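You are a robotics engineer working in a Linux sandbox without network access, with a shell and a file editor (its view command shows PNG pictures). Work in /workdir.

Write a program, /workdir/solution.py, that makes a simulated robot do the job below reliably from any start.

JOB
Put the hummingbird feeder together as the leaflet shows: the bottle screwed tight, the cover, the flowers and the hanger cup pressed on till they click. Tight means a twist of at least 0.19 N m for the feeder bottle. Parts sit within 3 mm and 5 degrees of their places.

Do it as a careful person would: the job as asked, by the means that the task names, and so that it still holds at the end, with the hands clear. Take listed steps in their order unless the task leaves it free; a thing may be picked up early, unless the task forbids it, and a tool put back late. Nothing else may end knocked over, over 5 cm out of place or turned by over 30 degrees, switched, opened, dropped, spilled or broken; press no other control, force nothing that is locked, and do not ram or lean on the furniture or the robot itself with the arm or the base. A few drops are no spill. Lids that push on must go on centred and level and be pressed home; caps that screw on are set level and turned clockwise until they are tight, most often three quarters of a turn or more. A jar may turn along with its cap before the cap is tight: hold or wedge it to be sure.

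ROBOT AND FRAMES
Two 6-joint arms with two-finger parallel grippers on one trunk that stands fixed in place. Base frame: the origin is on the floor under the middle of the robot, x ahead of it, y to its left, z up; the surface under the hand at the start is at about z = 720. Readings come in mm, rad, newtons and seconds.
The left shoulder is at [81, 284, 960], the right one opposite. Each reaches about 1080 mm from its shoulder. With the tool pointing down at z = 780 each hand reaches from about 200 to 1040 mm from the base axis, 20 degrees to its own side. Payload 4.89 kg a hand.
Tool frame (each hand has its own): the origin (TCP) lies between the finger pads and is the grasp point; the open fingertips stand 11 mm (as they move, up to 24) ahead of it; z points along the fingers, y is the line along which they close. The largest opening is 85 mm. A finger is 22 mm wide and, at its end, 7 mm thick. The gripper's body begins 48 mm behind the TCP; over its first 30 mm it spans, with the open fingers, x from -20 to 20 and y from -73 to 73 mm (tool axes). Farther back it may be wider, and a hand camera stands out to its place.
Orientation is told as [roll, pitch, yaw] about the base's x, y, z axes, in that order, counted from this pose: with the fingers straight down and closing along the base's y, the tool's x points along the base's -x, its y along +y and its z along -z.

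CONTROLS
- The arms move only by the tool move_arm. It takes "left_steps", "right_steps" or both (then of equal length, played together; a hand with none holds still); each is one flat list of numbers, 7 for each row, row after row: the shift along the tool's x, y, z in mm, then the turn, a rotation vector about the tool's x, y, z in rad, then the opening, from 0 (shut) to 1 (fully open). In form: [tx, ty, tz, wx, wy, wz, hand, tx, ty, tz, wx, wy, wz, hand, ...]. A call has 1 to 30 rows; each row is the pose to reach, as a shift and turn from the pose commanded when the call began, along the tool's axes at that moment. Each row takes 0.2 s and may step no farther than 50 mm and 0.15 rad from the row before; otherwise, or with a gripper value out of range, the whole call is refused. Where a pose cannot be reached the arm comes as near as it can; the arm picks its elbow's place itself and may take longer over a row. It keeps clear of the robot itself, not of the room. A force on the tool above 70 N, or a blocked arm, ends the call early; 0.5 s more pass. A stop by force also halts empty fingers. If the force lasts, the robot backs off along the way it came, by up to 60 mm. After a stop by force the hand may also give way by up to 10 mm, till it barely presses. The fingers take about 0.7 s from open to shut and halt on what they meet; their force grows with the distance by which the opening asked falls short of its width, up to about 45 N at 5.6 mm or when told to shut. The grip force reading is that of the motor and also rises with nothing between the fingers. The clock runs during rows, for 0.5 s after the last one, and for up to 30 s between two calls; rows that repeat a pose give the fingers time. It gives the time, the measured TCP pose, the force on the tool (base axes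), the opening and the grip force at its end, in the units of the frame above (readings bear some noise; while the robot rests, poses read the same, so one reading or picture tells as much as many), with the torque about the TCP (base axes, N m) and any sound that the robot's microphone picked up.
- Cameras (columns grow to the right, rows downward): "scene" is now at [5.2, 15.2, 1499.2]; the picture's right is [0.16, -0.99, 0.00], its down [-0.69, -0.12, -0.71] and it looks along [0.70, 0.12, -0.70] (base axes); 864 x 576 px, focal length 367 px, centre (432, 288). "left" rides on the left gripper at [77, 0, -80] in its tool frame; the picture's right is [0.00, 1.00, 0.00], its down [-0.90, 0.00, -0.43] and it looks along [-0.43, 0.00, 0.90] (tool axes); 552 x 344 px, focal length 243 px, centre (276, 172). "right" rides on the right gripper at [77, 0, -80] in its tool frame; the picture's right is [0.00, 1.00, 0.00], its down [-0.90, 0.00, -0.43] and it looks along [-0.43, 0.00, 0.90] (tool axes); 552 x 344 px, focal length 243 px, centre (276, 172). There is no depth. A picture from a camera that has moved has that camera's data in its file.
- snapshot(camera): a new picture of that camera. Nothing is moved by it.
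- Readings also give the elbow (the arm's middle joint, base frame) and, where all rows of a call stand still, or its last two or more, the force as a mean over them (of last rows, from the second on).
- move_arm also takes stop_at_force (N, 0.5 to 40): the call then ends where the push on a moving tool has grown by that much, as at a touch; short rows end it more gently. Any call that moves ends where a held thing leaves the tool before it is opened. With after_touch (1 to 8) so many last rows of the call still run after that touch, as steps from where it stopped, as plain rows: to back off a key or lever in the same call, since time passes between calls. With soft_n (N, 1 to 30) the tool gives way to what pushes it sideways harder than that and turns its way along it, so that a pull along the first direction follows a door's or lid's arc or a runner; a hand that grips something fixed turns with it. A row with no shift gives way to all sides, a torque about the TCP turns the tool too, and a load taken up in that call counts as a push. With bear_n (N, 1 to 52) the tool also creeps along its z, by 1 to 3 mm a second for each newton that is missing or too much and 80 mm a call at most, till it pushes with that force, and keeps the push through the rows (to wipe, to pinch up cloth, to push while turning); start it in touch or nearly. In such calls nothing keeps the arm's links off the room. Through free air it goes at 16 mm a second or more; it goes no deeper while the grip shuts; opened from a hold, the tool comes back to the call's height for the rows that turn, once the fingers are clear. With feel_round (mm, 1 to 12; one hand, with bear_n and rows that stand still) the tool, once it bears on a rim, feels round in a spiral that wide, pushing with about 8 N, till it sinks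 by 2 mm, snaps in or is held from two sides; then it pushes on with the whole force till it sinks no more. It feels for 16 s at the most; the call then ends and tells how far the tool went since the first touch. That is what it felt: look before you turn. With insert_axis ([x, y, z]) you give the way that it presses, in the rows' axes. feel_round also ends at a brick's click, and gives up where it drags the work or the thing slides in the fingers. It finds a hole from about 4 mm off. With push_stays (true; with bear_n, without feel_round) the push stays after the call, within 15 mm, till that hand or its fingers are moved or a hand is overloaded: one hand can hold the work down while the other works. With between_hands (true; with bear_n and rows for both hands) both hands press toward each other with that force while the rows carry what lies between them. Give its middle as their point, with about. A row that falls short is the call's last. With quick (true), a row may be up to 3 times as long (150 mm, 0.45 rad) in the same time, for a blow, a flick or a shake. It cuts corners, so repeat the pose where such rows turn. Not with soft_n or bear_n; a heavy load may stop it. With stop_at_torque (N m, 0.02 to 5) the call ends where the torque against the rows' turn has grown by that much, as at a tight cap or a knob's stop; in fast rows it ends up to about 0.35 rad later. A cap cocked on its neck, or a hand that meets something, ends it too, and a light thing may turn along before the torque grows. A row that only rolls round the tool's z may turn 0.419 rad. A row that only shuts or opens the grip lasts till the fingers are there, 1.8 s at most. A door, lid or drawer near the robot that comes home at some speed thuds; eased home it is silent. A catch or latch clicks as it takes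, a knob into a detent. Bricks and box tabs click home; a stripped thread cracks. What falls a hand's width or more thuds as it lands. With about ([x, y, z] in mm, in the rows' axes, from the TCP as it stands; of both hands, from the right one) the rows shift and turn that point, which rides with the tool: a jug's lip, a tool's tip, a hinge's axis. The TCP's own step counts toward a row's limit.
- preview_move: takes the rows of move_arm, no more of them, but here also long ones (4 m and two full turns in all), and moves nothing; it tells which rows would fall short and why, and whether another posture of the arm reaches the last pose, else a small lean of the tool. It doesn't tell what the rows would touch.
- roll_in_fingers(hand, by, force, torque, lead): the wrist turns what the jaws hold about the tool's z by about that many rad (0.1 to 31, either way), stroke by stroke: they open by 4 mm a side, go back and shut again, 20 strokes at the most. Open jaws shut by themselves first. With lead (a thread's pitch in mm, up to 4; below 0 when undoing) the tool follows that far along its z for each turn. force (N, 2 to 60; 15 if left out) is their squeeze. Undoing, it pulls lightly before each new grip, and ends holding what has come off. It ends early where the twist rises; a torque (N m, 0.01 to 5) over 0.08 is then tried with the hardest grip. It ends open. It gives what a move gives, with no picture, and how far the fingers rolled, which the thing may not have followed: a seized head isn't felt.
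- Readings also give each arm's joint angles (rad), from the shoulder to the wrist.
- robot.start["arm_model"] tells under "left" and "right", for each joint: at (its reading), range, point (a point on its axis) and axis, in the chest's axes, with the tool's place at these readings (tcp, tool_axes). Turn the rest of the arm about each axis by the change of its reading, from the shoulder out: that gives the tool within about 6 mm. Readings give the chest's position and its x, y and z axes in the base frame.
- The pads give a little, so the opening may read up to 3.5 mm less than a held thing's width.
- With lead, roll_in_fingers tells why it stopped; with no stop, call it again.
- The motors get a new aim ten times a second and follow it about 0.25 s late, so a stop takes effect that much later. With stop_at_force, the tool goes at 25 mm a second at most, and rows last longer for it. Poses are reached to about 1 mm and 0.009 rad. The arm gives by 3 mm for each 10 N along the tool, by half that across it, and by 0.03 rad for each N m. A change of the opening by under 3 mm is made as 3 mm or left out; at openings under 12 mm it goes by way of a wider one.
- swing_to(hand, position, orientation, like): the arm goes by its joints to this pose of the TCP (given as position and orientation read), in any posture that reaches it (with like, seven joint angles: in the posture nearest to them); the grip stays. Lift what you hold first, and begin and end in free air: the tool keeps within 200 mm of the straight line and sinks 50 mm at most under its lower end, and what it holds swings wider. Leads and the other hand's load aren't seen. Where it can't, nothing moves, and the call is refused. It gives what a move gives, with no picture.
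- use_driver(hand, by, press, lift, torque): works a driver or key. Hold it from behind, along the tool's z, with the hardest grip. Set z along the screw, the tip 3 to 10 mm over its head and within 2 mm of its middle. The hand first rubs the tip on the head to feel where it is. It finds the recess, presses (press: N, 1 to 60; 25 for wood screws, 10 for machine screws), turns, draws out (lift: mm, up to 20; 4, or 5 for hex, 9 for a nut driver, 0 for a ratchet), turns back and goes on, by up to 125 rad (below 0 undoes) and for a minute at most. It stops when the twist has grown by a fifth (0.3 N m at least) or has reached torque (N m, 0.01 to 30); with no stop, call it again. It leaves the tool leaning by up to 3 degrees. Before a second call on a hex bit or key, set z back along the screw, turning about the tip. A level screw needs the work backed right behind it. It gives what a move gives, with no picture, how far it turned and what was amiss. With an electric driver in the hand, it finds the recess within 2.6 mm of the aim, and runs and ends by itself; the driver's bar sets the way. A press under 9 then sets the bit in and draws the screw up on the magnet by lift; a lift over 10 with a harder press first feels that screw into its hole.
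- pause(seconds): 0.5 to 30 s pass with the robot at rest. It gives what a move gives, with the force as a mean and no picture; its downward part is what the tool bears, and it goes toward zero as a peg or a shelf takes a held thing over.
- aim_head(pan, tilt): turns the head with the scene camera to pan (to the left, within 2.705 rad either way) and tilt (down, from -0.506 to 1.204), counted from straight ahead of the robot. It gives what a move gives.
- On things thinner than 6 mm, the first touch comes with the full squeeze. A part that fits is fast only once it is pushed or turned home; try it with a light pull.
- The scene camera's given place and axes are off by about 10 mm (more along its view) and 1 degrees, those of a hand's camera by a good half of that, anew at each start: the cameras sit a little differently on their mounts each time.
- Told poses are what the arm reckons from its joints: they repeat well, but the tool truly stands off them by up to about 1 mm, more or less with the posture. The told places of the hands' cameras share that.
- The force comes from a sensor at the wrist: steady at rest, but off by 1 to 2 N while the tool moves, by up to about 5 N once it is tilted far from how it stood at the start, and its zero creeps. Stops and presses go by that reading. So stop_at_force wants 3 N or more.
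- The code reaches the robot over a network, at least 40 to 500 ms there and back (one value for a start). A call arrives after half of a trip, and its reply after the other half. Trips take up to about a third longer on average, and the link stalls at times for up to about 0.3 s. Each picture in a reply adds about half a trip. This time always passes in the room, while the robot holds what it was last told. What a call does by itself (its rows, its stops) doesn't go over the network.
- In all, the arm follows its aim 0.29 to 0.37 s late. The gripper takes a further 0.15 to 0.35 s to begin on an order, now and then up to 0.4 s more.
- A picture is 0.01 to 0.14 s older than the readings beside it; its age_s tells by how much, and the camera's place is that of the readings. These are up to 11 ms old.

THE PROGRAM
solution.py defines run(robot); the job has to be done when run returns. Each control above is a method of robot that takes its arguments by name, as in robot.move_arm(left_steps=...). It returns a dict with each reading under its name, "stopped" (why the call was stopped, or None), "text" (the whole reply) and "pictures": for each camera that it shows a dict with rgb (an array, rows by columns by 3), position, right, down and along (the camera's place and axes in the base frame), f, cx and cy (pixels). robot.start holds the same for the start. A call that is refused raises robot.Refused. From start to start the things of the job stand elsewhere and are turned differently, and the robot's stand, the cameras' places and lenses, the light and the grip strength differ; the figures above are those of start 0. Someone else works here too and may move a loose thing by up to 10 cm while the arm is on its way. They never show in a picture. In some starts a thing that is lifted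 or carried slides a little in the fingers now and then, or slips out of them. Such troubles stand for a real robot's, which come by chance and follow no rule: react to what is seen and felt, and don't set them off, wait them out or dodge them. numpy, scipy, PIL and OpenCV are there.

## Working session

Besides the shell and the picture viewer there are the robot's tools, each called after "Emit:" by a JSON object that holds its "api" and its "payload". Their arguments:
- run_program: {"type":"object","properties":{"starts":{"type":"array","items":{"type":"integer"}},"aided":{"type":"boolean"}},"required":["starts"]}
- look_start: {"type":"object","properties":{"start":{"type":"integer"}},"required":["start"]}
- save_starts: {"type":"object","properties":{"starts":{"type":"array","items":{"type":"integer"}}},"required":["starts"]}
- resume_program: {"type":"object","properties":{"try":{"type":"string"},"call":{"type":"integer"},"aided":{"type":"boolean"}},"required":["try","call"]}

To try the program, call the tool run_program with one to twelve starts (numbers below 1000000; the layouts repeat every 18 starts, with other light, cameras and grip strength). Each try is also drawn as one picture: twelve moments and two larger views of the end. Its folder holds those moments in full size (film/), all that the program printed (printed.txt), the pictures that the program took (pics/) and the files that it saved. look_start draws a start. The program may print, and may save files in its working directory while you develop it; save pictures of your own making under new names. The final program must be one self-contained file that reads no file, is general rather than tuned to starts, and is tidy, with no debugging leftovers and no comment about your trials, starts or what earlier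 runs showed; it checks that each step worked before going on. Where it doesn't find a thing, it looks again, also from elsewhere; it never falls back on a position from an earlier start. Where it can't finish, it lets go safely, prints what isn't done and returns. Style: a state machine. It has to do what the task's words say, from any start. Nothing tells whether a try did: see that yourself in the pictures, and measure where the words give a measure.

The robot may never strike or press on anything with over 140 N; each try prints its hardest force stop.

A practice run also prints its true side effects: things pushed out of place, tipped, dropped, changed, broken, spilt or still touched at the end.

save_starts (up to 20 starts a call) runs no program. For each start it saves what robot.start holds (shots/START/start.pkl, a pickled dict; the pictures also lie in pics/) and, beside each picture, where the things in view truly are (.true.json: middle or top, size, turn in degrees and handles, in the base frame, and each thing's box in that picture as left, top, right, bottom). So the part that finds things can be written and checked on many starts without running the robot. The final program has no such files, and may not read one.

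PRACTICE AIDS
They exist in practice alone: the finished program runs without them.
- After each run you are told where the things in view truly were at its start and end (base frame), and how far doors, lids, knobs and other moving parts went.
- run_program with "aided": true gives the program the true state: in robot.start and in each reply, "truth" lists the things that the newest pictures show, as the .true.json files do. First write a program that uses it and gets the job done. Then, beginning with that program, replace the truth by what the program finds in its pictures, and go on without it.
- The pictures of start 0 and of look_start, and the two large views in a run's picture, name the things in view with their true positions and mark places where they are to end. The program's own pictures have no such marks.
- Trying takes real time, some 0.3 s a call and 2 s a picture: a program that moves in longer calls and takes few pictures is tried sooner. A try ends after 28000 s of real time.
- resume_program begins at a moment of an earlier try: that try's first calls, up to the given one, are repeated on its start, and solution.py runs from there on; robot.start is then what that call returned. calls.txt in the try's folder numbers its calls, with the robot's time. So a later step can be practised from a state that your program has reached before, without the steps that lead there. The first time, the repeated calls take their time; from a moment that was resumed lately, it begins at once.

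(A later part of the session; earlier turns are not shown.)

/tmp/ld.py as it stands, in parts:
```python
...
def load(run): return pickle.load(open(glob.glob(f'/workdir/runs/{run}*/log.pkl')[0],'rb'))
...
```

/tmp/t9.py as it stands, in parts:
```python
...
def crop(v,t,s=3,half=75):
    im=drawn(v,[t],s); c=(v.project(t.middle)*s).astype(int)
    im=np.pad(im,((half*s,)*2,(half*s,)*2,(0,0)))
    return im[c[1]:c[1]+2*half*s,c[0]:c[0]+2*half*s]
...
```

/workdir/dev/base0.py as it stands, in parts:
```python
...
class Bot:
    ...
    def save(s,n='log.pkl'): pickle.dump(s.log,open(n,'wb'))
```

```bash
cd /workdir && /tmp/tr 026_start54 | grep -n "" | sed -n '/bottle has slipped/,$p' | grep -v "map \|mount [lr]" | head -90
```

```text
113:PRINT lift: the bottle has slipped out of the fingers
114:STATE recover cpu48
115:STATE survey cpu48
116:172 t398.2 aim_head right n0 {'pan': 0.1, 'tilt': 0.8} p[447.5, -599.4, 1079.1] F[0.9, 1.0, 0.4] Tz-0.01 gap40.8 
124:STATE search cpu53
125:pic 56 feeder True dish [582. 19. 733.] tilt0.0 s0.00 ERR[-0. 0.2 0. ] truetilt0 yaw-19.0 
126:pic 57 feeder True dish [582. 19. 733.] tilt0.0 s0.00 ERR[ 0.2 -0.4 0. ] truetilt0 yaw-18.8 
127:pic 58 feeder True dish [583. 19. 733.] tilt0.0 s0.00 ERR[ 0.8 -0.4 0. ] truetilt0 yaw-18.9 
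128:pic 59 feeder False dish [583. 19. 733.] tilt0.0 s0.00 ERR[ 0.8 -0.4 0. ] truetilt0 yaw-18.9 
129:pic 59 stray bottle [647. 151. 747.] tilt90.0 s0.82 ERR[-0.5 -0.6 -0.6] truetilt90 
130:true bottle [((648.0, 152.0, 748.0), 90)] 4 views
131:STATE choose cpu56
132:STATE approach cpu56
133:pic 60 det bottle [647. 152. 748.] tilt90.0 s0.80 ERR[-0.8 0.2 0. ] truetilt90
134:STATE pick cpu57
135:215 t522.3 left n13 {'saf': 7} p[619.9, 169.7, 749.0] F[-0.7, 0.3, 0.0] Tz0.04 gap71.2 
136:STATE lift cpu57
137:pic 62 held bottle [620. 168. 825.] tilt90.1 s0.79 ERR[-0.6 -0.1 0.4] truetilt90 seen0.54 surp1.1 dfoot [ 0.7 0.4 -0.4] dang 0.1 foot [688. 125.2 825.5]
138:STATE mount cpu57
139:pic 64 held bottle [502. 179. 905.] tilt0.1 s0.65 ERR[-1.1 0. -0.8] truetilt0 seen0.55 surp1.8 dfoot [ 0.2 -0.3 1.4] dang 0.2 foot [501.8 179.1 825.2]
140:pic 64 feeder True dish [581. 19. 733.] tilt0.0 s0.00 ERR[-0.7 0.2 0. ] truetilt0 yaw-19.0 off x117.43 y-134.56 z105.2
141:pic 65 held bottle [582. 20. 863.] tilt0.9 s0.74 ERR[-0.5 -0.1 0.5] truetilt0 seen0.55 surp1.6 dfoot [ 0.1 0.2 -1.6] dang 1.1 foot [581.5 20.7 783.5]
142:pic 65 feeder True dish [580. 19. 733.] tilt0.0 s0.00 ERR[-1.7 0.4 0. ] truetilt0 yaw-18.9 off x-0.78 y-1.60 z63.5
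143:227 t544.2 left n12 {'saf': 4} p[578.4, 20.1, 876.7] F[-1.2, -0.3, -0.5] Tz0.08 gap55.2 STOP 8 
144:228 t547.1 left n10 {'bear_n': 10} p[579.2, 19.9, 876.4] F[0.5, -0.5, 10.4] Tz0.08 gap55.2 
145:229 t549.3 left n6 {'bear_n': 2} p[578.8, 20.0, 876.6] F[-0.7, -0.2, 2.8] Tz0.07 gap55.2 
146:PRINT the bottle is in the collar
147:STATE choose cpu57
148:STATE screw cpu57
149:pic 66 feeder True dish [581. 20. 733.] tilt0.0 s0.00 ERR[-0.5 0.5 0. ] truetilt0 yaw-18.7 
150:237 t570.2 right n10 {'saf': 5} p[528.6, -6.4, 776.4] F[0.5, 2.6, 2.2] Tz-0.09 gap0.0 STOP 9 
151:238 t573.2 right n10 {'bear_n': 18, 'push_stays': True} p[528.3, -6.6, 776.1] F[-1.5, 0.4, 18.6] Tz-0.08 gap0.0 
152:pic 67 feeder True dish [581. 20. 733.] tilt0.0 s0.00 ERR[-0.2 -0.3 0. ] truetilt0 yaw-19.0 
153:241 t583.7 left n21 {'saf': 8} p[580.8, 19.6, 887.5] F[0.2, -0.4, 0.2] Tz0.01 gap72.4 
154:243 t596.1 left n30 {'stop_at_torque': 0.1} p[580.8, 19.8, 885.4] F[1.4, -0.2, 2.2] Tz0.05 gap55.2 
155:248 t619.3 left n30 {'stop_at_torque': 0.1} p[581.1, 20.2, 883.2] F[1.7, -0.1, 2.4] Tz0.06 gap55.2 
156:253 t644.4 left n30 {'stop_at_torque': 0.1} p[582.3, 20.0, 880.3] F[1.7, 0.2, 1.8] Tz0.05 gap56.0 
157:258 t667.2 left n30 {'stop_at_torque': 0.1} p[581.0, 19.5, 877.7] F[3.0, 0.5, 2.1] Tz0.05 gap55.2 
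158:263 t684.3 left n30 {'stop_at_torque': 0.1} p[580.8, 19.9, 877.2] F[1.0, 0.4, 0.1] Tz-0.13 gap55.6 STOP 13 (left hand): the torque grew by the amount asked; th 
159:pic 68 feeder True dish [582. 19. 733.] tilt0.0 s0.00 ERR[-0.4 0.8 0. ] truetilt0 yaw-21.0 
160:PRINT the bottle took 3.0 turns and 0.36 N m; it stands -0.1 mm off its seat
161:STATE choose cpu58
162:STATE approach cpu58
163:pic 69 det cup [800. 314. 744.] tilt92.0 s0.75 ERR[0.1 0.5 0.1] truetilt92
164:STATE pick cpu58
165:288 t733.8 left n13 {'saf': 7} p[800.8, 313.2, 748.3] F[-1.2, 0.0, -0.7] Tz-0.05 gap64.0 
166:STATE lift cpu58
167:pic 71 held cup [773. 295. 821.] tilt92.4 s0.97 ERR[ 0.1 0.5 -0.6] truetilt92 seen0.64 surp1.4 dfoot [-0.5 0.3 0.7] dang 0.3 foot [797.6 311.9 822.7]
168:STATE mount cpu58
169:pic 73 held cup [478. 79. 991.] tilt0.3 s0.88 ERR[ 0.4 0.1 -0.3] truetilt1 seen0.66 surp0.5 dfoot [-0.2 -0.1 0.5] dang 0.4 foot [478.2 79.2 961.2]
170:pic 73 feeder True dish [581. 19. 733.] tilt0.0 s0.00 ERR[-1.2 1.1 0. ] truetilt0 yaw-21.1 off x118.88 y-1.87 z241.2
171:pic 74 held cup [581. 19. 948.] tilt0.1 s0.87 ERR[ 0.6 -0.6 -1.3] truetilt1 seen0.65 surp0.1 dfoot [ 0.1 -0. -0.1] dang 0.0 foot [580.5 19.3 918.2]
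172:pic 74 feeder True dish [581. 19. 733.] tilt0.0 s0.00 ERR[-1.1 0.9 0. ] truetilt0 yaw-21.1 off x0.53 y-0.17 z198.2
173:300 t754.6 left n11 {'saf': 4} p[575.8, 21.7, 931.6] F[-0.4, -0.2, 1.0] Tz0.08 gap47.6 STOP 8 
174:301 t757.6 left n10 {'bear_n': 28} p[575.5, 21.9, 929.9] F[-1.9, 0.5, 28.3] Tz0.11 gap47.6 ['heard: snap']
175:302 t759.7 left n6 {'bear_n': 2} p[576.3, 21.6, 930.0] F[-0.3, -0.6, 3.3] Tz0.11 gap47.6 
176:PRINT the cup is pressed home
177:STATE choose cpu59
178:STATE inspect cpu59
179:pic 75 feeder True dish [581. 19. 733.] tilt0.0 s0.00 ERR[-0.1 0.2 0. ] truetilt0 yaw-21.2 
180:pic 76 feeder True dish [580. 19. 733.] tilt0.0 s0.00 ERR[-0.9 -0.3 0. ] truetilt0 yaw-21.1 
181:STATE finish cpu59
182:PRINT the feeder is put together
```

```bash
cd /workdir && python3 - <<'E'
import pickle,numpy as np
for run,rng in (('026_start67',range(36,56)),('026_start54',range(10,24))):
    L=pickle.load(open(f'/workdir/runs/{run}/log.pkl','rb'))
    print(run)
    for i in rng:
        e=L[i]
        T={t['name']:t for t in e['truth'] or []}
        print(i,e['tag'],[(n[7:],T[n]['yaw'],T[n]['yaw']%30) for n in ('feeder dish','feeder cover') if n in T],[(n,round(np.degrees(np.arctan2(R[1,0],R[0,0])),1),round(np.degrees(np.arctan2(R[1,0],R[0,0]))%30,1)) for n,p,R in e['notes'] if n in('dish','cover','dish with cover')][:3])
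E
cat dev/c_vision.py
```

```text
026_start67
36 survey [('dish', -131.0, 19.0), ('cover', 102.0, 12.0)] [('cover', np.float64(-32.5), np.float64(27.5))]
37 approach [('dish', -131.0, 19.0), ('cover', 102.0, 12.0)] [('dish', np.float64(-11.0), np.float64(19.0))]
38 pick [('dish', -131.0, 19.0), ('cover', 102.0, 12.0)] []
39 approach [('dish', -140.0, 10.0), ('cover', 102.0, 12.0)] [('cover', np.float64(-32.3), np.float64(27.7))]
40 pick [('dish', -140.0, 10.0), ('cover', 105.0, 15.0)] []
41 pick [('dish', -140.0, 10.0), ('cover', 105.0, 15.0)] [('cover', np.float64(-30.1), np.float64(29.9))]
42 approach [('dish', -140.0, 10.0), ('cover', 105.0, 15.0)] [('cover', np.float64(-30.3), np.float64(29.7))]
43 approach [('dish', -140.0, 10.0), ('cover', 105.0, 15.0)] [('cover', np.float64(-29.8), np.float64(0.2))]
44 pick [('dish', -140.0, 10.0), ('cover', 105.0, 15.0)] []
45 lift [('dish', -140.0, 10.0), ('cover', 105.0, 15.0)] [('cover', np.float64(-29.8), np.float64(0.2))]
46 mount [('dish', -140.0, 10.0), ('cover', 105.0, 15.0)] []
47 mount [('dish', -140.0, 10.0), ('cover', 94.0, 4.0)] [('cover', np.float64(-40.5), np.float64(19.5)), ('dish', np.float64(-21.0), np.float64(9.0))]
48 mount [('dish', -140.0, 10.0), ('cover', 94.0, 4.0)] [('cover', np.float64(-41.0), np.float64(19.0)), ('dish', np.float64(-20.0), np.float64(10.0))]
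49 approach [('dish', -141.0, 9.0), ('cover', 94.0, 4.0)] []
50 pick [('dish', -141.0, 9.0), ('cover', 94.0, 4.0)] []
51 lift [('dish', -141.0, 9.0), ('cover', 94.0, 4.0)] []
52 mount [('dish', -141.0, 9.0), ('cover', 94.0, 4.0)] []
53 mount [('dish', -141.0, 9.0), ('cover', 94.0, 4.0)] [('dish', np.float64(-40.9), np.float64(19.1))]
54 mount [('dish', -141.0, 9.0), ('cover', 94.0, 4.0)] [('dish', np.float64(-41.1), np.float64(18.9))]
55 approach [('dish', -141.0, 9.0), ('cover', 94.0, 4.0)] []
026_start54
10 survey [('dish', -84.0, 6.0), ('cover', 126.0, 6.0)] [('cover', np.float64(-8.4), np.float64(21.6))]
11 approach [('dish', -84.0, 6.0), ('cover', 126.0, 6.0)] [('dish', np.float64(-24.0), np.float64(6.0))]
12 pick [('dish', -84.0, 6.0), ('cover', 126.0, 6.0)] []
13 approach [('dish', -100.0, 20.0), ('cover', 126.0, 6.0)] [('cover', np.float64(-8.5), np.float64(21.5))]
14 pick [('dish', -100.0, 20.0), ('cover', 126.0, 6.0)] []
15 lift [('dish', -100.0, 20.0), ('cover', 126.0, 6.0)] [('cover', np.float64(-8.5), np.float64(21.5))]
16 mount [('dish', -100.0, 20.0), ('cover', 126.0, 6.0)] []
17 mount [('dish', -100.0, 20.0), ('cover', 113.0, 23.0)] [('cover', np.float64(-22.3), np.float64(7.7)), ('dish', np.float64(-39.0), np.float64(21.0))]
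18 mount [('dish', -100.0, 20.0), ('cover', 115.0, 25.0)] [('cover', np.float64(-19.3), np.float64(10.7)), ('dish', np.float64(-40.0), np.float64(20.0))]
19 approach [('dish', -99.0, 21.0), ('cover', 116.0, 26.0)] []
20 pick [('dish', -99.0, 21.0), ('cover', 116.0, 26.0)] []
21 lift [('dish', -99.0, 21.0), ('cover', 116.0, 26.0)] []
22 mount [('dish', -99.0, 21.0), ('cover', 116.0, 26.0)] []
23 mount [('dish', -99.0, 21.0), ('cover', 116.0, 26.0)] [('dish', np.float64(-18.6), np.float64(11.4))]
# -------------------------------------------------------------------------------------- vision

TINT_LEVEL = {"red": 0.6, "yellow": 0.42, "clear": 0.22, "white": 0.3}
LEAST_STEP = {"red": 0.25, "yellow": 0.2, "clear": 0.1, "white": 0.15, "dark": 0.12, "hole": 0.2, "black": 0.3}
EDGE_NOISE = 0.35


def sample(image, pixels):
    flat = pixels.reshape(1, -1, 2).astype(np.float32)
    pieces = [cv2.remap(image, flat[:, k:k + 30000], None, cv2.INTER_LINEAR,
                        borderMode=cv2.BORDER_REPLICATE)[0] for k in range(0, flat.shape[1], 30000)]
    return np.concatenate(pieces).reshape(pixels.shape[:-1] + image.shape[2:])


def paint(canvas, pixels, value=1):
    hull = cv2.convexHull(np.clip(pixels, -9000, 9000).astype(np.float32))
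    cv2.fillConvexPoly(canvas, np.round(hull * 16).astype(np.int32), value, shift=4)


class View:
    """A picture with its camera's pose, and colour maps measured against the table's wood."""

    def __init__(self, picture, camera, wood=None):
        self.rgb = picture["rgb"].astype(np.float32)
        self.camera, self.focal = camera, picture["f"]
        self.centre = np.array([picture["cx"], picture["cy"]]) - 0.5
        self.size = np.array(self.rgb.shape[1::-1])
        self.hidden = np.zeros(self.rgb.shape[:2], np.float32)
        r, g, b = np.log(cv2.GaussianBlur(self.rgb, (0, 0), 0.7) + 8).transpose(2, 0, 1)
        if wood is None:
            pixels = self.project(corners(np.arange(500, 1000, 10), np.arange(-350, 600, 10), [TABLE]))
            pixels = pixels[self.shows(pixels)]
            wood = [np.median(sample(channel, pixels)) for channel in (r - g, b - g, g)]
        self.wood = wood
        warm, blue, bright = r - g - wood[0], b - g - wood[1], g - wood[2]
        grey = np.minimum(blue - warm, 0.6)
        self.maps = {"red": np.minimum(warm, 1.3),
                     "yellow": np.minimum(-blue - 1.5 * np.maximum(warm, 0), 1.0),
                     "clear": grey + np.minimum(bright + 0.6, 0),
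                     "white": grey + np.minimum(bright + 0.5, 0),
                     "black": grey - 0.5 * bright,
                     "dark": -r,
                     "hole": -np.log(np.maximum(np.exp(r) - np.exp(g), 0) + 25)}

    def project(self, points):
        own = self.camera.inner(points)
        return self.centre + self.focal * own[..., :2] / np.maximum(own[..., 2:], 5.0)

    def scale_at(self, point):
        """Pixels to the millimetre."""
        return self.focal / max(self.camera.inner(point)[2], 20.0)

    def rays(self, pixels):
        flat = (pixels - self.centre) / self.focal
        return np.concatenate([flat, np.ones(flat.shape[:-1] + (1,))], axis=-1)

    def point_at(self, pixel, z):
        ray = self.camera.R @ self.rays(pixel)
        return self.camera.p + ray * (z - self.camera.p[2]) / min(ray[2], -0.05)

    def shows(self, pixels, border=3):
        inside = np.all((pixels > border) & (pixels < self.size - 1 - border), axis=-1)
        return inside & (sample(self.hidden, pixels) < 0.5)

    def without(self, solids, margin=2):
        """The same view, blind wherever these solids appear."""
        cover = np.zeros_like(self.hidden)
        for solid in solids:
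            ahead = solid[self.camera.inner(solid)[:, 2] > 10]
            if len(ahead) > 2:
                paint(cover, self.project(ahead))
        grown = cv2.dilate(cover, cv2.getStructuringElement(cv2.MORPH_ELLIPSE, (2 * margin + 1,) * 2))
        view = object.__new__(View)
        view.__dict__ = dict(self.__dict__, hidden=np.maximum(self.hidden, grown))
        return view

    def mask(self, tint):
        return np.clip((self.maps[tint] / TINT_LEVEL[tint] - 1) * 2 + 0.5, 0, 1) * (1 - self.hidden)


def solids_of(*things):
    return [thing.pose.outer(solid) for thing in things for solid in thing.shape.solids]


def outline(view, solids, pose):
    """Points (own axes) on the outline of a union of convex solids, and their normals in the picture."""
    hulls = []
    for solid in solids:
        pixels = view.project(pose.outer(solid))
        order = cv2.convexHull(pixels.astype(np.float32), returnPoints=False)[:, 0]
        sides = np.roll(pixels[order], -1, axis=0) - pixels[order]
        hulls.append((solid[order], pixels[order], length(sides), unit(sides[:, ::-1] * (1, -1))))
    points, normals = [], []
    for hull in hulls:
        corner, _, lengths, normal = hull
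        along = np.concatenate([[0], np.cumsum(lengths)])
        steps = np.linspace(0, along[-1], int(np.clip(along[-1] / 2.5, 16, 160)), endpoint=False)
        k = np.minimum(np.searchsorted(along, steps, "right") - 1, len(corner) - 1)
        share = (steps - along[k]) / (lengths[k] + 1e-9)
        own = corner[k] + share[:, None] * (np.roll(corner, -1, axis=0)[k] - corner[k])
        pixels, free = view.project(pose.outer(own)), np.ones(len(k), bool)
        for other in hulls:
            if other is not hull:
                free &= (pixels @ other[3].T - np.sum(other[1] * other[3], axis=1)).max(axis=1) > 0.7
        points.append(own[free])
        normals.append(normal[k][free])
    return np.vstack(points), np.vstack(normals)


def find_edges(view, tint, pixels, normals, reach):
    """Where, along each normal, the tint falls off; nan where it doesn't."""
    offsets = np.arange(-reach - 3, reach + 3.1, 0.5)
    profile = sample(view.maps[tint], pixels[:, None] + offsets[:, None] * normals[:, None])
    total = np.concatenate([np.zeros((len(pixels), 1)), np.cumsum(profile, axis=1)], axis=1)
    mean = (total[:, 5:] - total[:, :-5]) / 5
    fall = mean[:, :-6] - mean[:, 6:]
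    offsets = offsets[5:-5]
    best = np.argmax(np.minimum(fall, 4 * LEAST_STEP[tint] + 0.2 * fall)
                     * (1 - 0.4 * (offsets / (reach + 1)) ** 2), axis=1)
    found = fall[np.arange(len(best)), best] > LEAST_STEP[tint]
    edge, near = offsets[best], np.linspace(-2.5, 2.5, 11)
    for _ in range(2):
        colours = sample(view.rgb, pixels[:, None] + (edge[:, None] + near)[..., None] * normals[:, None])
        outer = colours[:, -2:].mean(axis=1, keepdims=True)
        contrast = colours[:, :2].mean(axis=1, keepdims=True) - outer
        inside = np.sum((colours - outer) * contrast, axis=2) / (np.sum(contrast ** 2, axis=2) + 1e-6)
        edge = edge + 5.5 * (np.clip(inside, 0, 1).mean(axis=1) - 0.5)
    return np.where(found & view.shows(pixels + edge[:, None] * normals), edge, np.nan)


def freedom(shifts=(), turns=()):
    """Ways in which a pose may be wrong, each a vector as long as its likely error."""
    return np.array([[*v, 0, 0, 0] for v in shifts] + [[0, 0, 0, *v] for v in turns], float).T


@dataclass
class Fit:
    pose: Pose
    support: float      # share of the visible outline that lies on an edge
    seen: float         # share of the outline that is visible
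    surprise: float     # how far the pose moved, in likely errors


class Edges:
    """Points on a shape's outline in a view, each with the edge of the picture that it should lie on."""

    def __init__(self, view, shape, pose, reach, details):
        curves = [] if shape.tint == "dark" else [(shape.tint, shape.solids)]
        curves += [(shape.tint, [ring]) for ring in shape.rings if view.scale_at(pose.p) > 0.7]
        curves += [("hole" if shape.tint == "red" else "dark", [rim]) for rim in shape.holes if details]
        curves += [("yellow", solids_of(Thing(FLOWER, flower))) for flower in shape.flowers if details]
        self.view, self.whole, rows = view, 0, [np.zeros((0, 6))]
        for tint, solids in curves:
            own, normals = outline(view, solids, pose)
            pixels = view.project(pose.outer(own))
            self.whole += len(own)
            shown = view.shows(pixels)
            if shown.any():
                own, normals, pixels = own[shown], normals[shown], pixels[shown]
                targets = np.sum(pixels * normals, axis=1) + find_edges(view, tint, pixels, normals, reach)
                rows.append(np.column_stack([own, normals, targets]))
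        rows = np.vstack(rows)
        self.visible, rows = len(rows), rows[np.isfinite(rows[:, 5])]
        self.points, self.normals, self.targets = rows[:, :3], rows[:, 3:5], rows[:, 5]

    def misses(self, pose):
        return np.sum(self.view.project(pose.outer(self.points)) * self.normals, axis=1) - self.targets

    def slopes(self, pose, pivot):
        """How the misses change with a shift, and with a turn about the pivot."""
        world, camera = pose.outer(self.points), self.view.camera
        own = camera.inner(world)
        slope = np.column_stack([self.normals, -np.sum(self.normals * own[:, :2], axis=1) / own[:, 2]])
        slope = slope * self.view.focal / own[:, 2:] @ camera.R.T
        return np.hstack([slope, np.cross(world - pivot, slope)])


def fit_jointly(views, shape, pose, ways, reaches=(6, 3, 2, 2), details=False):
    """Moves a pose in the given ways till the shape's outline lies on edges of the pictures."""
    start, pivot, amounts = pose, pose.p + shape.middle * pose.z, np.zeros(ways.shape[1])
    for reach in reaches:
        edges = [Edges(view, shape, pose, reach, details) for view in views]
        visible = sum(each.visible for each in edges)
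        seen = visible / max(sum(each.whole for each in edges), 1)
        edges = [each for each in edges if len(each.points) >= 6]
        if not edges:
            return Fit(start, 0.0, seen, 0.0)
        for softness in (reach / 2, reach / 3, reach / 4):
            misses = np.concatenate([each.misses(pose) for each in edges])
            jacobian = np.vstack([each.slopes(pose, pose.p + shape.middle * pose.z) for each in edges]) @ ways
            weight = min(1.0, 40 * len(edges) / len(misses)) / EDGE_NOISE ** 2 / (1 + (misses / softness) ** 2)
            amounts -= np.linalg.solve(jacobian.T * weight @ jacobian + np.eye(len(amounts)),
                                       jacobian.T @ (weight * misses) + amounts)
            turns = [turn(vector) for vector in (ways[3:] * amounts).T if vector.any()]
            pose = start.turned(reduce(np.matmul, turns, np.eye(3)), pivot).shifted(ways[:3] @ amounts)
    support = sum(np.exp(-(each.misses(pose) / 1.2) ** 2).sum() for each in edges) / visible
    return Fit(pose, support, seen, length(amounts))


def fit_outline(view, *arguments, **options):
    return fit_jointly([view], *arguments, **options)


def overlaps(view, shape, poses, slack):
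    """For each pose: how well its silhouette covers a patch of the tint, at the best shift near by."""
    middle = poses[0].p + shape.middle * poses[0].z
    centre, scale = view.project(middle), view.scale_at(middle)
    zoom = 9.0 / (shape.radius * scale)
    extent = max(np.abs(view.project(pose.outer(solid)) - centre).max()
                 for pose in poses for solid in shape.solids)
    half, play = int(min(extent * zoom, 70)) + 5, int(slack * scale * zoom)
    to_window = np.hstack([zoom * np.eye(2), (half + play - zoom * centre)[:, None]])
    mask, known = (cv2.warpAffine(cv2.GaussianBlur(image, (0, 0), max(0.4 / zoom, 0.3)), to_window,
                                  (2 * (half + play) + 1,) * 2)
                   for image in (view.mask(shape.tint), 1 - view.hidden))
    results = []
    for pose in poses:
        fine = np.zeros((4 * (2 * half + 1),) * 2, np.float32)
        for solid in shape.solids:
            paint(fine, ((view.project(pose.outer(solid)) - centre) * zoom + half) * 4 + 1.5)
        body = cv2.resize(fine, (2 * half + 1,) * 2, interpolation=cv2.INTER_AREA)
        around = cv2.dilate(body, cv2.getStructuringElement(cv2.MORPH_ELLIPSE, (9, 9))) - body
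        common, stray, area = (cv2.matchTemplate(image, kernel, cv2.TM_CCORR)
                               for image, kernel in ((mask, body), (mask, around), (known, body)))
        share = common / (np.maximum(area, 0.75 * body.sum()) + stray + 1e-6)
        row, column = np.unravel_index(np.argmax(share), share.shape)
< truncated lines 263-323 >
...(view, shape, pose)
    return fit_outline(view, shape, pose, table_freedom(shape, pose, slack), (2, 2), True)


def detect_feeder(view, shape, area):
    """The dish, whatever sits on it, is found by its perch ring: a thin red line."""
    step = 2.5
    top, shown, places = top_view(view, view.maps["red"], TABLE + RING_Z, step,
                                  [(low - 90, high + 90) for low, high in area])
    lines = np.clip((top - cv2.GaussianBlur(top, (0, 0), 3)) / 0.12, 0, 1) * shown
    radii = step * np.hypot(*np.mgrid[-36:37, -36:37])
    ring = (np.abs(radii - RING_RADIUS) < 2.2).astype(np.float32)
    response = cv2.filter2D(lines.astype(np.float32), -1, ring / ring.sum(), borderType=cv2.BORDER_CONSTANT)
    things = []
    for index in peaks(response, 0.25, 15, 3):
        pose = resting(shape, places[index])
        fit = fit_outline(view, shape, pose, table_freedom(DISH, pose), (4, 2, 2))
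        if fit.seen > 0.3 and fit.support > 0.35:
            score = 0.3 + (min(response[index], 0.7) + fit.support) / 2.5
            things.append(Thing(shape, with_details(view, shape, fit.pose).pose, score))
    return things


def detect_part(view, shape, area):
    step = shape.radius / 4
    mask = cv2.GaussianBlur(view.mask(shape.tint), (0, 0), 1.0)
    top, shown, places = top_view(view, mask, TABLE + min(shape.middle, shape.radius), step, area)
    top *= shown
    response = cv2.GaussianBlur(top, (0, 0), 2.5) - 0.8 * cv2.GaussianBlur(top, (0, 0), 7)
    things = []
    for index in peaks(response, 0.15, 7, shape.count + 4):
        poses = [resting(shape, places[index], tilt, yaw, spin) for tilt in shape.tilts
                 for yaw, spin in (product(shape.yaws, shape.spins[::2]) if tilt % 180 else product([0], shape.spins))]
        matches = sorted(overlaps(view, shape, poses, 1.5 * shape.radius), key=lambda match: -match[0])
        if matches[0][0] < 0.45:
            continue
        tried, rivals = [], []
        for share, pose in matches:
            if share > matches[0][0] - 0.2 and len(tried) < 7 and all(pose.z @ z < 0.9 for z in tried):
                tried.append(pose.z)
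                rivals.append(settle(view, shape, pose))
        things.append(max(rivals, key=lambda thing: thing.score))
    return [thing for thing in things if thing.score > (0.5 if shape is LEAFLET else 0.6)]


def settle(view, shape, pose):
    """A resting thing fitted from a rough pose, and scored."""
    fit = fit_outline(view, shape, pose, table_freedom(shape, pose))
    if shape is FLOWER:
        poses = [Pose(fit.pose.p, fit.pose.R @ turn(spin * DEG * Z)) for spin in shape.spins]
        pose = max(overlaps(view, shape, poses, 3), key=lambda match: match[0])[1]
        fit = fit_outline(view, shape, pose, table_freedom(shape, pose), (3, 2))
    if fit.seen < 0.55 or fit.support < 0.3:
        return Thing(shape, fit.pose)
    pose = with_details(view, shape, fit.pose).pose if shape.holes else fit.pose
    return Thing(shape, pose, (overlaps(view, shape, [pose], 0)[0][0] + fit.support) / 2)


def edge_contrast(view, shape, pose):
    """How clearly the edges of a block's top show, from 0 to 1."""
    half, steps = shape.boxes[0][1], np.linspace(-0.9, 0.9, 12)[:, None]
    pairs = [[side * (half[k] + d) * np.eye(3)[k] + steps * half[1 - k] * np.eye(3)[1 - k] + shape.middle * Z
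              for k in (0, 1) for side in (-1, 1)] for d in (-2.5, 2.5)]
    inner, outer = sample(view.maps["dark"], view.project(pose.outer(np.array(pairs))))
    return np.mean(np.minimum(np.abs(inner - outer) / 0.2, 1))


def detect_block(view, shape, area):
    """The wooden blocks hardly differ from the table: they are found by their dark holes."""
    step = np.ptp(shape.holes[0][:, 1]) / 6
    top, shown, places = top_view(view, view.maps["dark"], TABLE + shape.middle, step, area)
    plain = top_view(view, np.maximum(view.mask("red"), view.hidden), TABLE + shape.middle, step, area)[0]
    plain = cv2.GaussianBlur(np.maximum(plain, ~shown), (0, 0), 5) < 0.25
    response = (cv2.GaussianBlur(top, (0, 0), 1.5) - cv2.GaussianBlur(top, (0, 0), 4)) * plain
    spots = [places[index] for index in peaks(response, 0.08, 9, 40 if shape is RACK else 10)]
    if shape is RACK:
        poses = [resting(shape, (a + b) / 2, yaw=bearing(b - a) / DEG) for a, b in combinations(spots, 2)
                 if abs(length(b - a) - 150) < 9
                 and all(length(np.array(spots) - (a + k * (b - a) / 3)).min() < 6 for k in (1, 2))]
    else:
        poses = [resting(shape, spot) for spot in spots]
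    things = []
    for pose in poses:
        fit = fit_outline(view, shape, pose, table_freedom(shape, pose), (4, 2), True)
        if fit.seen > 0.7 and fit.support > 0.5:
            yaws = [0.0] if shape is RACK else np.arange(0, 90, 3) * DEG
            pose = max((Pose(fit.pose.p, fit.pose.R @ turn(yaw * Z)) for yaw in yaws),
                       key=lambda pose: edge_contrast(view, shape, pose))
            things.append(Thing(shape, pose, (fit.support + edge_contrast(view, shape, pose)) / 2))
    return [thing for thing in things if thing.score > 0.55]


def detect(view, shapes, area=TABLE_AREA):
    """The things of these shapes that rest on the table. Each one found hides what is in its outline."""
    found = []
    for shape in shapes:
        finder = detect_block if shape.tint == "dark" else detect_feeder if shape.rings else detect_part
        things = [thing for thing in finder(view, shape, area)
                  if all(low - 40 < c < high + 40 for c, (low, high) in zip(thing.middle, area))]
        things = distinct(things)[:shape.count]
        if things and shape is not FLOWER:
            view = view.without(solids_of(*things), 1)
        found += things
    return found


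def distinct(things):
    kept = []
    for thing in sorted(things, key=lambda thing: -thing.score):
        if all(length(level(thing.middle - other.middle)) > 1.5 * thing.shape.radius for other in kept):
            kept.append(thing)
    return kept


def pads_place(pictures, mount, wood):
    """Where the TCP is in a hand camera's axes, from the open fingers that stand still in its pictures."""
    view = View(dict(pictures[0], rgb=np.median([picture["rgb"] for picture in pictures], axis=0)), mount, wood)
    fits = [fit_outline(view, OPEN_PADS, Pose(start), freedom(8 * np.eye(3)), (16, 8, 4, 2, 2))
            for start in (0 * X, 7 * X, -7 * X, 7 * Y, -7 * Y, 7 * Z, -7 * Z)]
    best = max(fits, key=lambda fit: fit.support * fit.seen)
    return mount.inner(best.pose.p) if best.support > 0.4 else None


def fit_mount(mount, shots, tcp):
    """A hand camera's pose on the tool, such that its (tool pose, view, things) shots agree."""
    sights = [(k, tool, view.rays(view.project(thing.middle)), thing)
              for k, (tool, view, things) in enumerate(shots) for thing in things]
    rivals = np.array([[a[0] != b[0] and a[3].shape is b[3].shape for b in sights] for a in sights])
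    shot_of = np.array([sight[0] for sight in sights])

    def changed(change):
        return mount @ Pose(change[:3], turn(change[3:]))

    def places(change):
        cameras = [tool @ changed(change) for tool, _, _ in shots]
        starts = np.array([cameras[k].p for k in shot_of])
        rays = np.array([cameras[k].R @ ray for k, _, ray, _ in sights])
        drops = np.array([sight[3].middle[2] for sight in sights]) - starts[:, 2]
        return (starts + rays * (drops / rays[:, 2])[:, None])[:, :2]

    change, likely = np.zeros(6), np.repeat([8.0, 1.5 * DEG], 3)
    for reach in (70, 25, 8, 3):
        found = places(change) if sights else np.zeros((0, 2))
        apart = np.where(rivals, length(found[:, None] - found[None]), np.inf)
        pairs = np.array([(i, j) for i, j in combinations(range(len(sights)), 2) if apart[i, j] < reach
                          and apart[i, j] == apart[i, shot_of == shot_of[j]].min()])
        if len(pairs) < 6:
            return mount, 0
        noise = reach / 6

        def misses(change):
            found = places(change)
            anchor = [] if tcp is None else np.tile(changed(change).outer(tcp), 16) / 0.6
            return np.concatenate([(found[pairs[:, 0]] - found[pairs[:, 1]]).ravel() / noise, anchor, change / likely])

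        change = least_squares(misses, change, x_scale=likely, loss="cauchy", f_scale=1.5).x
    return changed(change), len(pairs)


def best_rival(views, rivals):
    """Of several sightings of a thing, the one whose way of lying all the views bear out best."""
    shape = rivals[0].shape
    views = [view for view in views if view.shows(view.project(rivals[0].middle[None]), 12)[0]]
    if shape not in (FLOWER, CUP, BOTTLE) or not views:
        return rivals[0]
    fits = [fit_jointly(views, shape, rival.pose, table_freedom(shape, rival.pose), (3, 2)) for rival in rivals[:6]]
    return Thing(shape, max(fits, key=lambda fit: fit.support).pose, rivals[0].score)


def agreed(views, sightings, hints):
    """The things that several pictures agree on. Hints are rough sightings that add weight."""
    things = []
    for shape in {thing.shape: None for thing in sightings + hints}:
        groups = []
        for thing in sorted((t for t in sightings if t.shape is shape), key=lambda t: -t.score):
            near = [group for group in groups if length(level(group[0].middle - thing.middle)) < 25]
            near[0].append(thing) if near else groups.append([thing])
        rough = [hint for hint in hints if hint.shape is shape]
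        weighed = [(sum(t.score - 0.55 for t in group)
                    + 0.2 * any(length(hint.middle - group[0].middle) < 60 for hint in rough), group)
                   for group in groups]
        weighed += [(0.14, [hint]) for hint in rough
                    if all(length(hint.middle - group[0].middle) >= 60 for group in groups)]
        weighed.sort(key=lambda pair: -pair[0])
        things += [best_rival(views, group) for weight, group in weighed[:shape.count] if weight > 0.13]
    return things


def spots_in_space(views, shape, near):
    """Places near by, on the table or a little above, at which all the views show the shape's tint."""
    step = shape.radius / 4
    places = corners(*(np.arange(c - 140, c + 140, step) for c in near[:2]), TABLE + np.arange(8, 70, step))
    votes, voters = np.ones(len(places)), np.zeros(len(places))
    for view in views:
        pixels = view.project(places)
        shown = view.shows(pixels)
        blurred = cv2.GaussianBlur(view.mask(shape.tint), (0, 0), 0.6 * shape.radius * view.scale_at(near))
        votes, voters = np.where(shown, np.minimum(votes, sample(blurred, pixels)), votes), voters + shown
    votes[voters < 2] = 0
    spots = []
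    while votes.max() > 0.25 and len(spots) < shape.count + 2:
        spots.append(places[np.argmax(votes)])
        votes[length(places - spots[-1]) < 1.6 * shape.radius] = 0
    return spots


def rough_poses(views, shape, spot):
    """The poses at a spot, in any attitude, whose silhouettes suit the views best."""
    turns = [turn(yaw * Z) @ turn(tilt * Y) for tilt in np.arange(0, 181, 20) * DEG
             for yaw in np.linspace(0, 2 * np.pi, 1 + int(17 * abs(np.sin(tilt))), endpoint=False)]
    poses = [Pose(spot - shape.middle * R[:, 2], R) for R in turns]
    views = [view for view in views if view.shows(view.project(spot[None]))[0]]
    matches = zip(*(overlaps(view, shape, poses, 0.5 * shape.middle) for view in views))
    best = sorted(matches, key=lambda match: -sum(share for share, _ in match))[:6]
    return [Pose(np.mean([pose.p for _, pose in match], axis=0), match[0][1].R) for match in best]


def settle_freely(views, shape, pose):
    """A thing that may rest on anything, fitted from a rough pose, and scored."""
    ways = freedom(8 * np.eye(3), [0.3 * pose.x, 0.3 * pose.y] + [0.4 * pose.z] * (shape in (FLOWER, COVER)))
    pose = fit_jointly(views, shape, pose, ways, (10, 5, 3)).pose
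    fits = [fit_jointly(views, shape, Pose(pose.p, pose.R @ turn(spin * DEG * Z)), ways, (3, 2, 2))
            for spin in shape.spins]
    fit = max(fits, key=lambda fit: fit.support)
    shares = [overlaps(view, shape, [fit.pose], 0)[0][0] for view in views
              if view.shows(view.project(fit.pose.outer(shape.middle * Z)[None]))[0]]
    ground = on_table(shape, fit.pose.outer(shape.middle * Z), fit.pose.R)
    off_rest = min(abs(angle_between(fit.pose.z, Z) / DEG - tilt) for tilt in shape.tilts)
    if len(shares) < 2 or fit.pose.p[2] < ground.p[2] - 5:
        return Thing(shape, fit.pose)
    return Thing(shape, fit.pose, (np.mean(shares) + fit.support) / 2, fit.pose.p[2] > ground.p[2] + 4 or off_rest > 10)


def detect_strays(views, shape, near, guesses):
    """The things of this shape that several views show near a place, however and wherever they rest."""
    poses = guesses + [pose for spot in spots_in_space(views, shape, near) for pose in rough_poses(views, shape, spot)]
    return distinct([thing for thing in (settle_freely(views, shape, pose) for pose in poses) if thing.score > 0.55])


def fit_held(view, shape, tool, expected, just_gripped):
    """The pose of a thing between the fingers, which may have slid or swung from the expected one.

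    A flower is too small to tell its distance well, so there the expected pose counts for more.
    """
    def ways(shift, slide, swing):
        across = [unit(v - expected.z * (v @ expected.z)) for v in (np.cross(tool.y, expected.z), tool.y)]
        return freedom([shift * unit(np.cross(tool.y, Z)), 0.7 * tool.y, slide * Z],
                       [1.5 * DEG * across[0], swing * DEG * across[1]]
                       + [0.3 * expected.z] * (shape in (FLOWER, COVER)))

    def fitted(pose, ways, reaches):
        if shape is FLOWER:
            poses = [Pose(pose.p, pose.R @ turn(spin * DEG * Z)) for spin in range(-36, 36, 9)]
            pose = max(poses, key=lambda pose: fit_outline(view, shape, pose, ways, reaches[:2]).support)
        fit = fit_outline(view, shape, pose, ways, reaches)
        if shape is COVER:
            fit.pose = fit_outline(view, shape, with_hole_yaw(view, shape, fit.pose), ways, (2, 2), True).pose
        return fit

    likely = (1.5, 0.7, 2) if shape is not FLOWER else (1.5, 0.4, 4) if just_gripped else (0.3, 0.3, 2)
    best = fitted(expected, ways(*likely), (6, 3, 2, 2))
    if best.support < 0.7 or best.surprise > 3.5:
        pads = tool.outer(12 * Z)
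        poses = [expected.turned(turn(swing * DEG * tool.y), pads) for swing in (0, -12, 12, -25, 25)]
        poses += [expected.shifted(-sunk * Z) for sunk in (6, -6, 14)]
        poses += [expected.shifted(slid * expected.z) for slid in (-40, -20, 20, 40) if shape is BOTTLE]
        for pose in poses:
            fit = fitted(pose, ways(3, 6, 10), (16, 8, 4, 2, 2))
            if fit.support > 1.12 * best.support and fit.seen > 0.7 * best.seen:
                best = fit
    return best
```

```bash
cd /workdir && ls runs/026_start67 runs/026_start67/film | head -40; python3 - <<'E'
from PIL import Image
ims=[]
for r in ('026_start67','026_start54','026_start58'):
    im=Image.open(f'/workdir/runs/{r}/film.png')
    ims.append(im)
c=[ims[0].crop((255,770,355,870)).resize((500,500),Image.LANCZOS),ims[1].crop((280,770,400,890)).resize((500,500),Image.LANCZOS)]
o=Image.new('RGB',(1000,500))
for i,x in enumerate(c): o.paste(x,(500*i,0))
o.save('/tmp/o.png')
E
```

```text
runs/026_start67:
calls.txt
film
film.png
log.pkl
pics
printed.txt
solution.py
trace.txt

runs/026_start67/film:
00_0s.png
01_24s.png
02_79s.png
03_124s.png
04_150s.png
05_226s.png
06_279s.png
07_389s.png
08_481s.png
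09_599s.png
10_823s.png
11_897s.png
```

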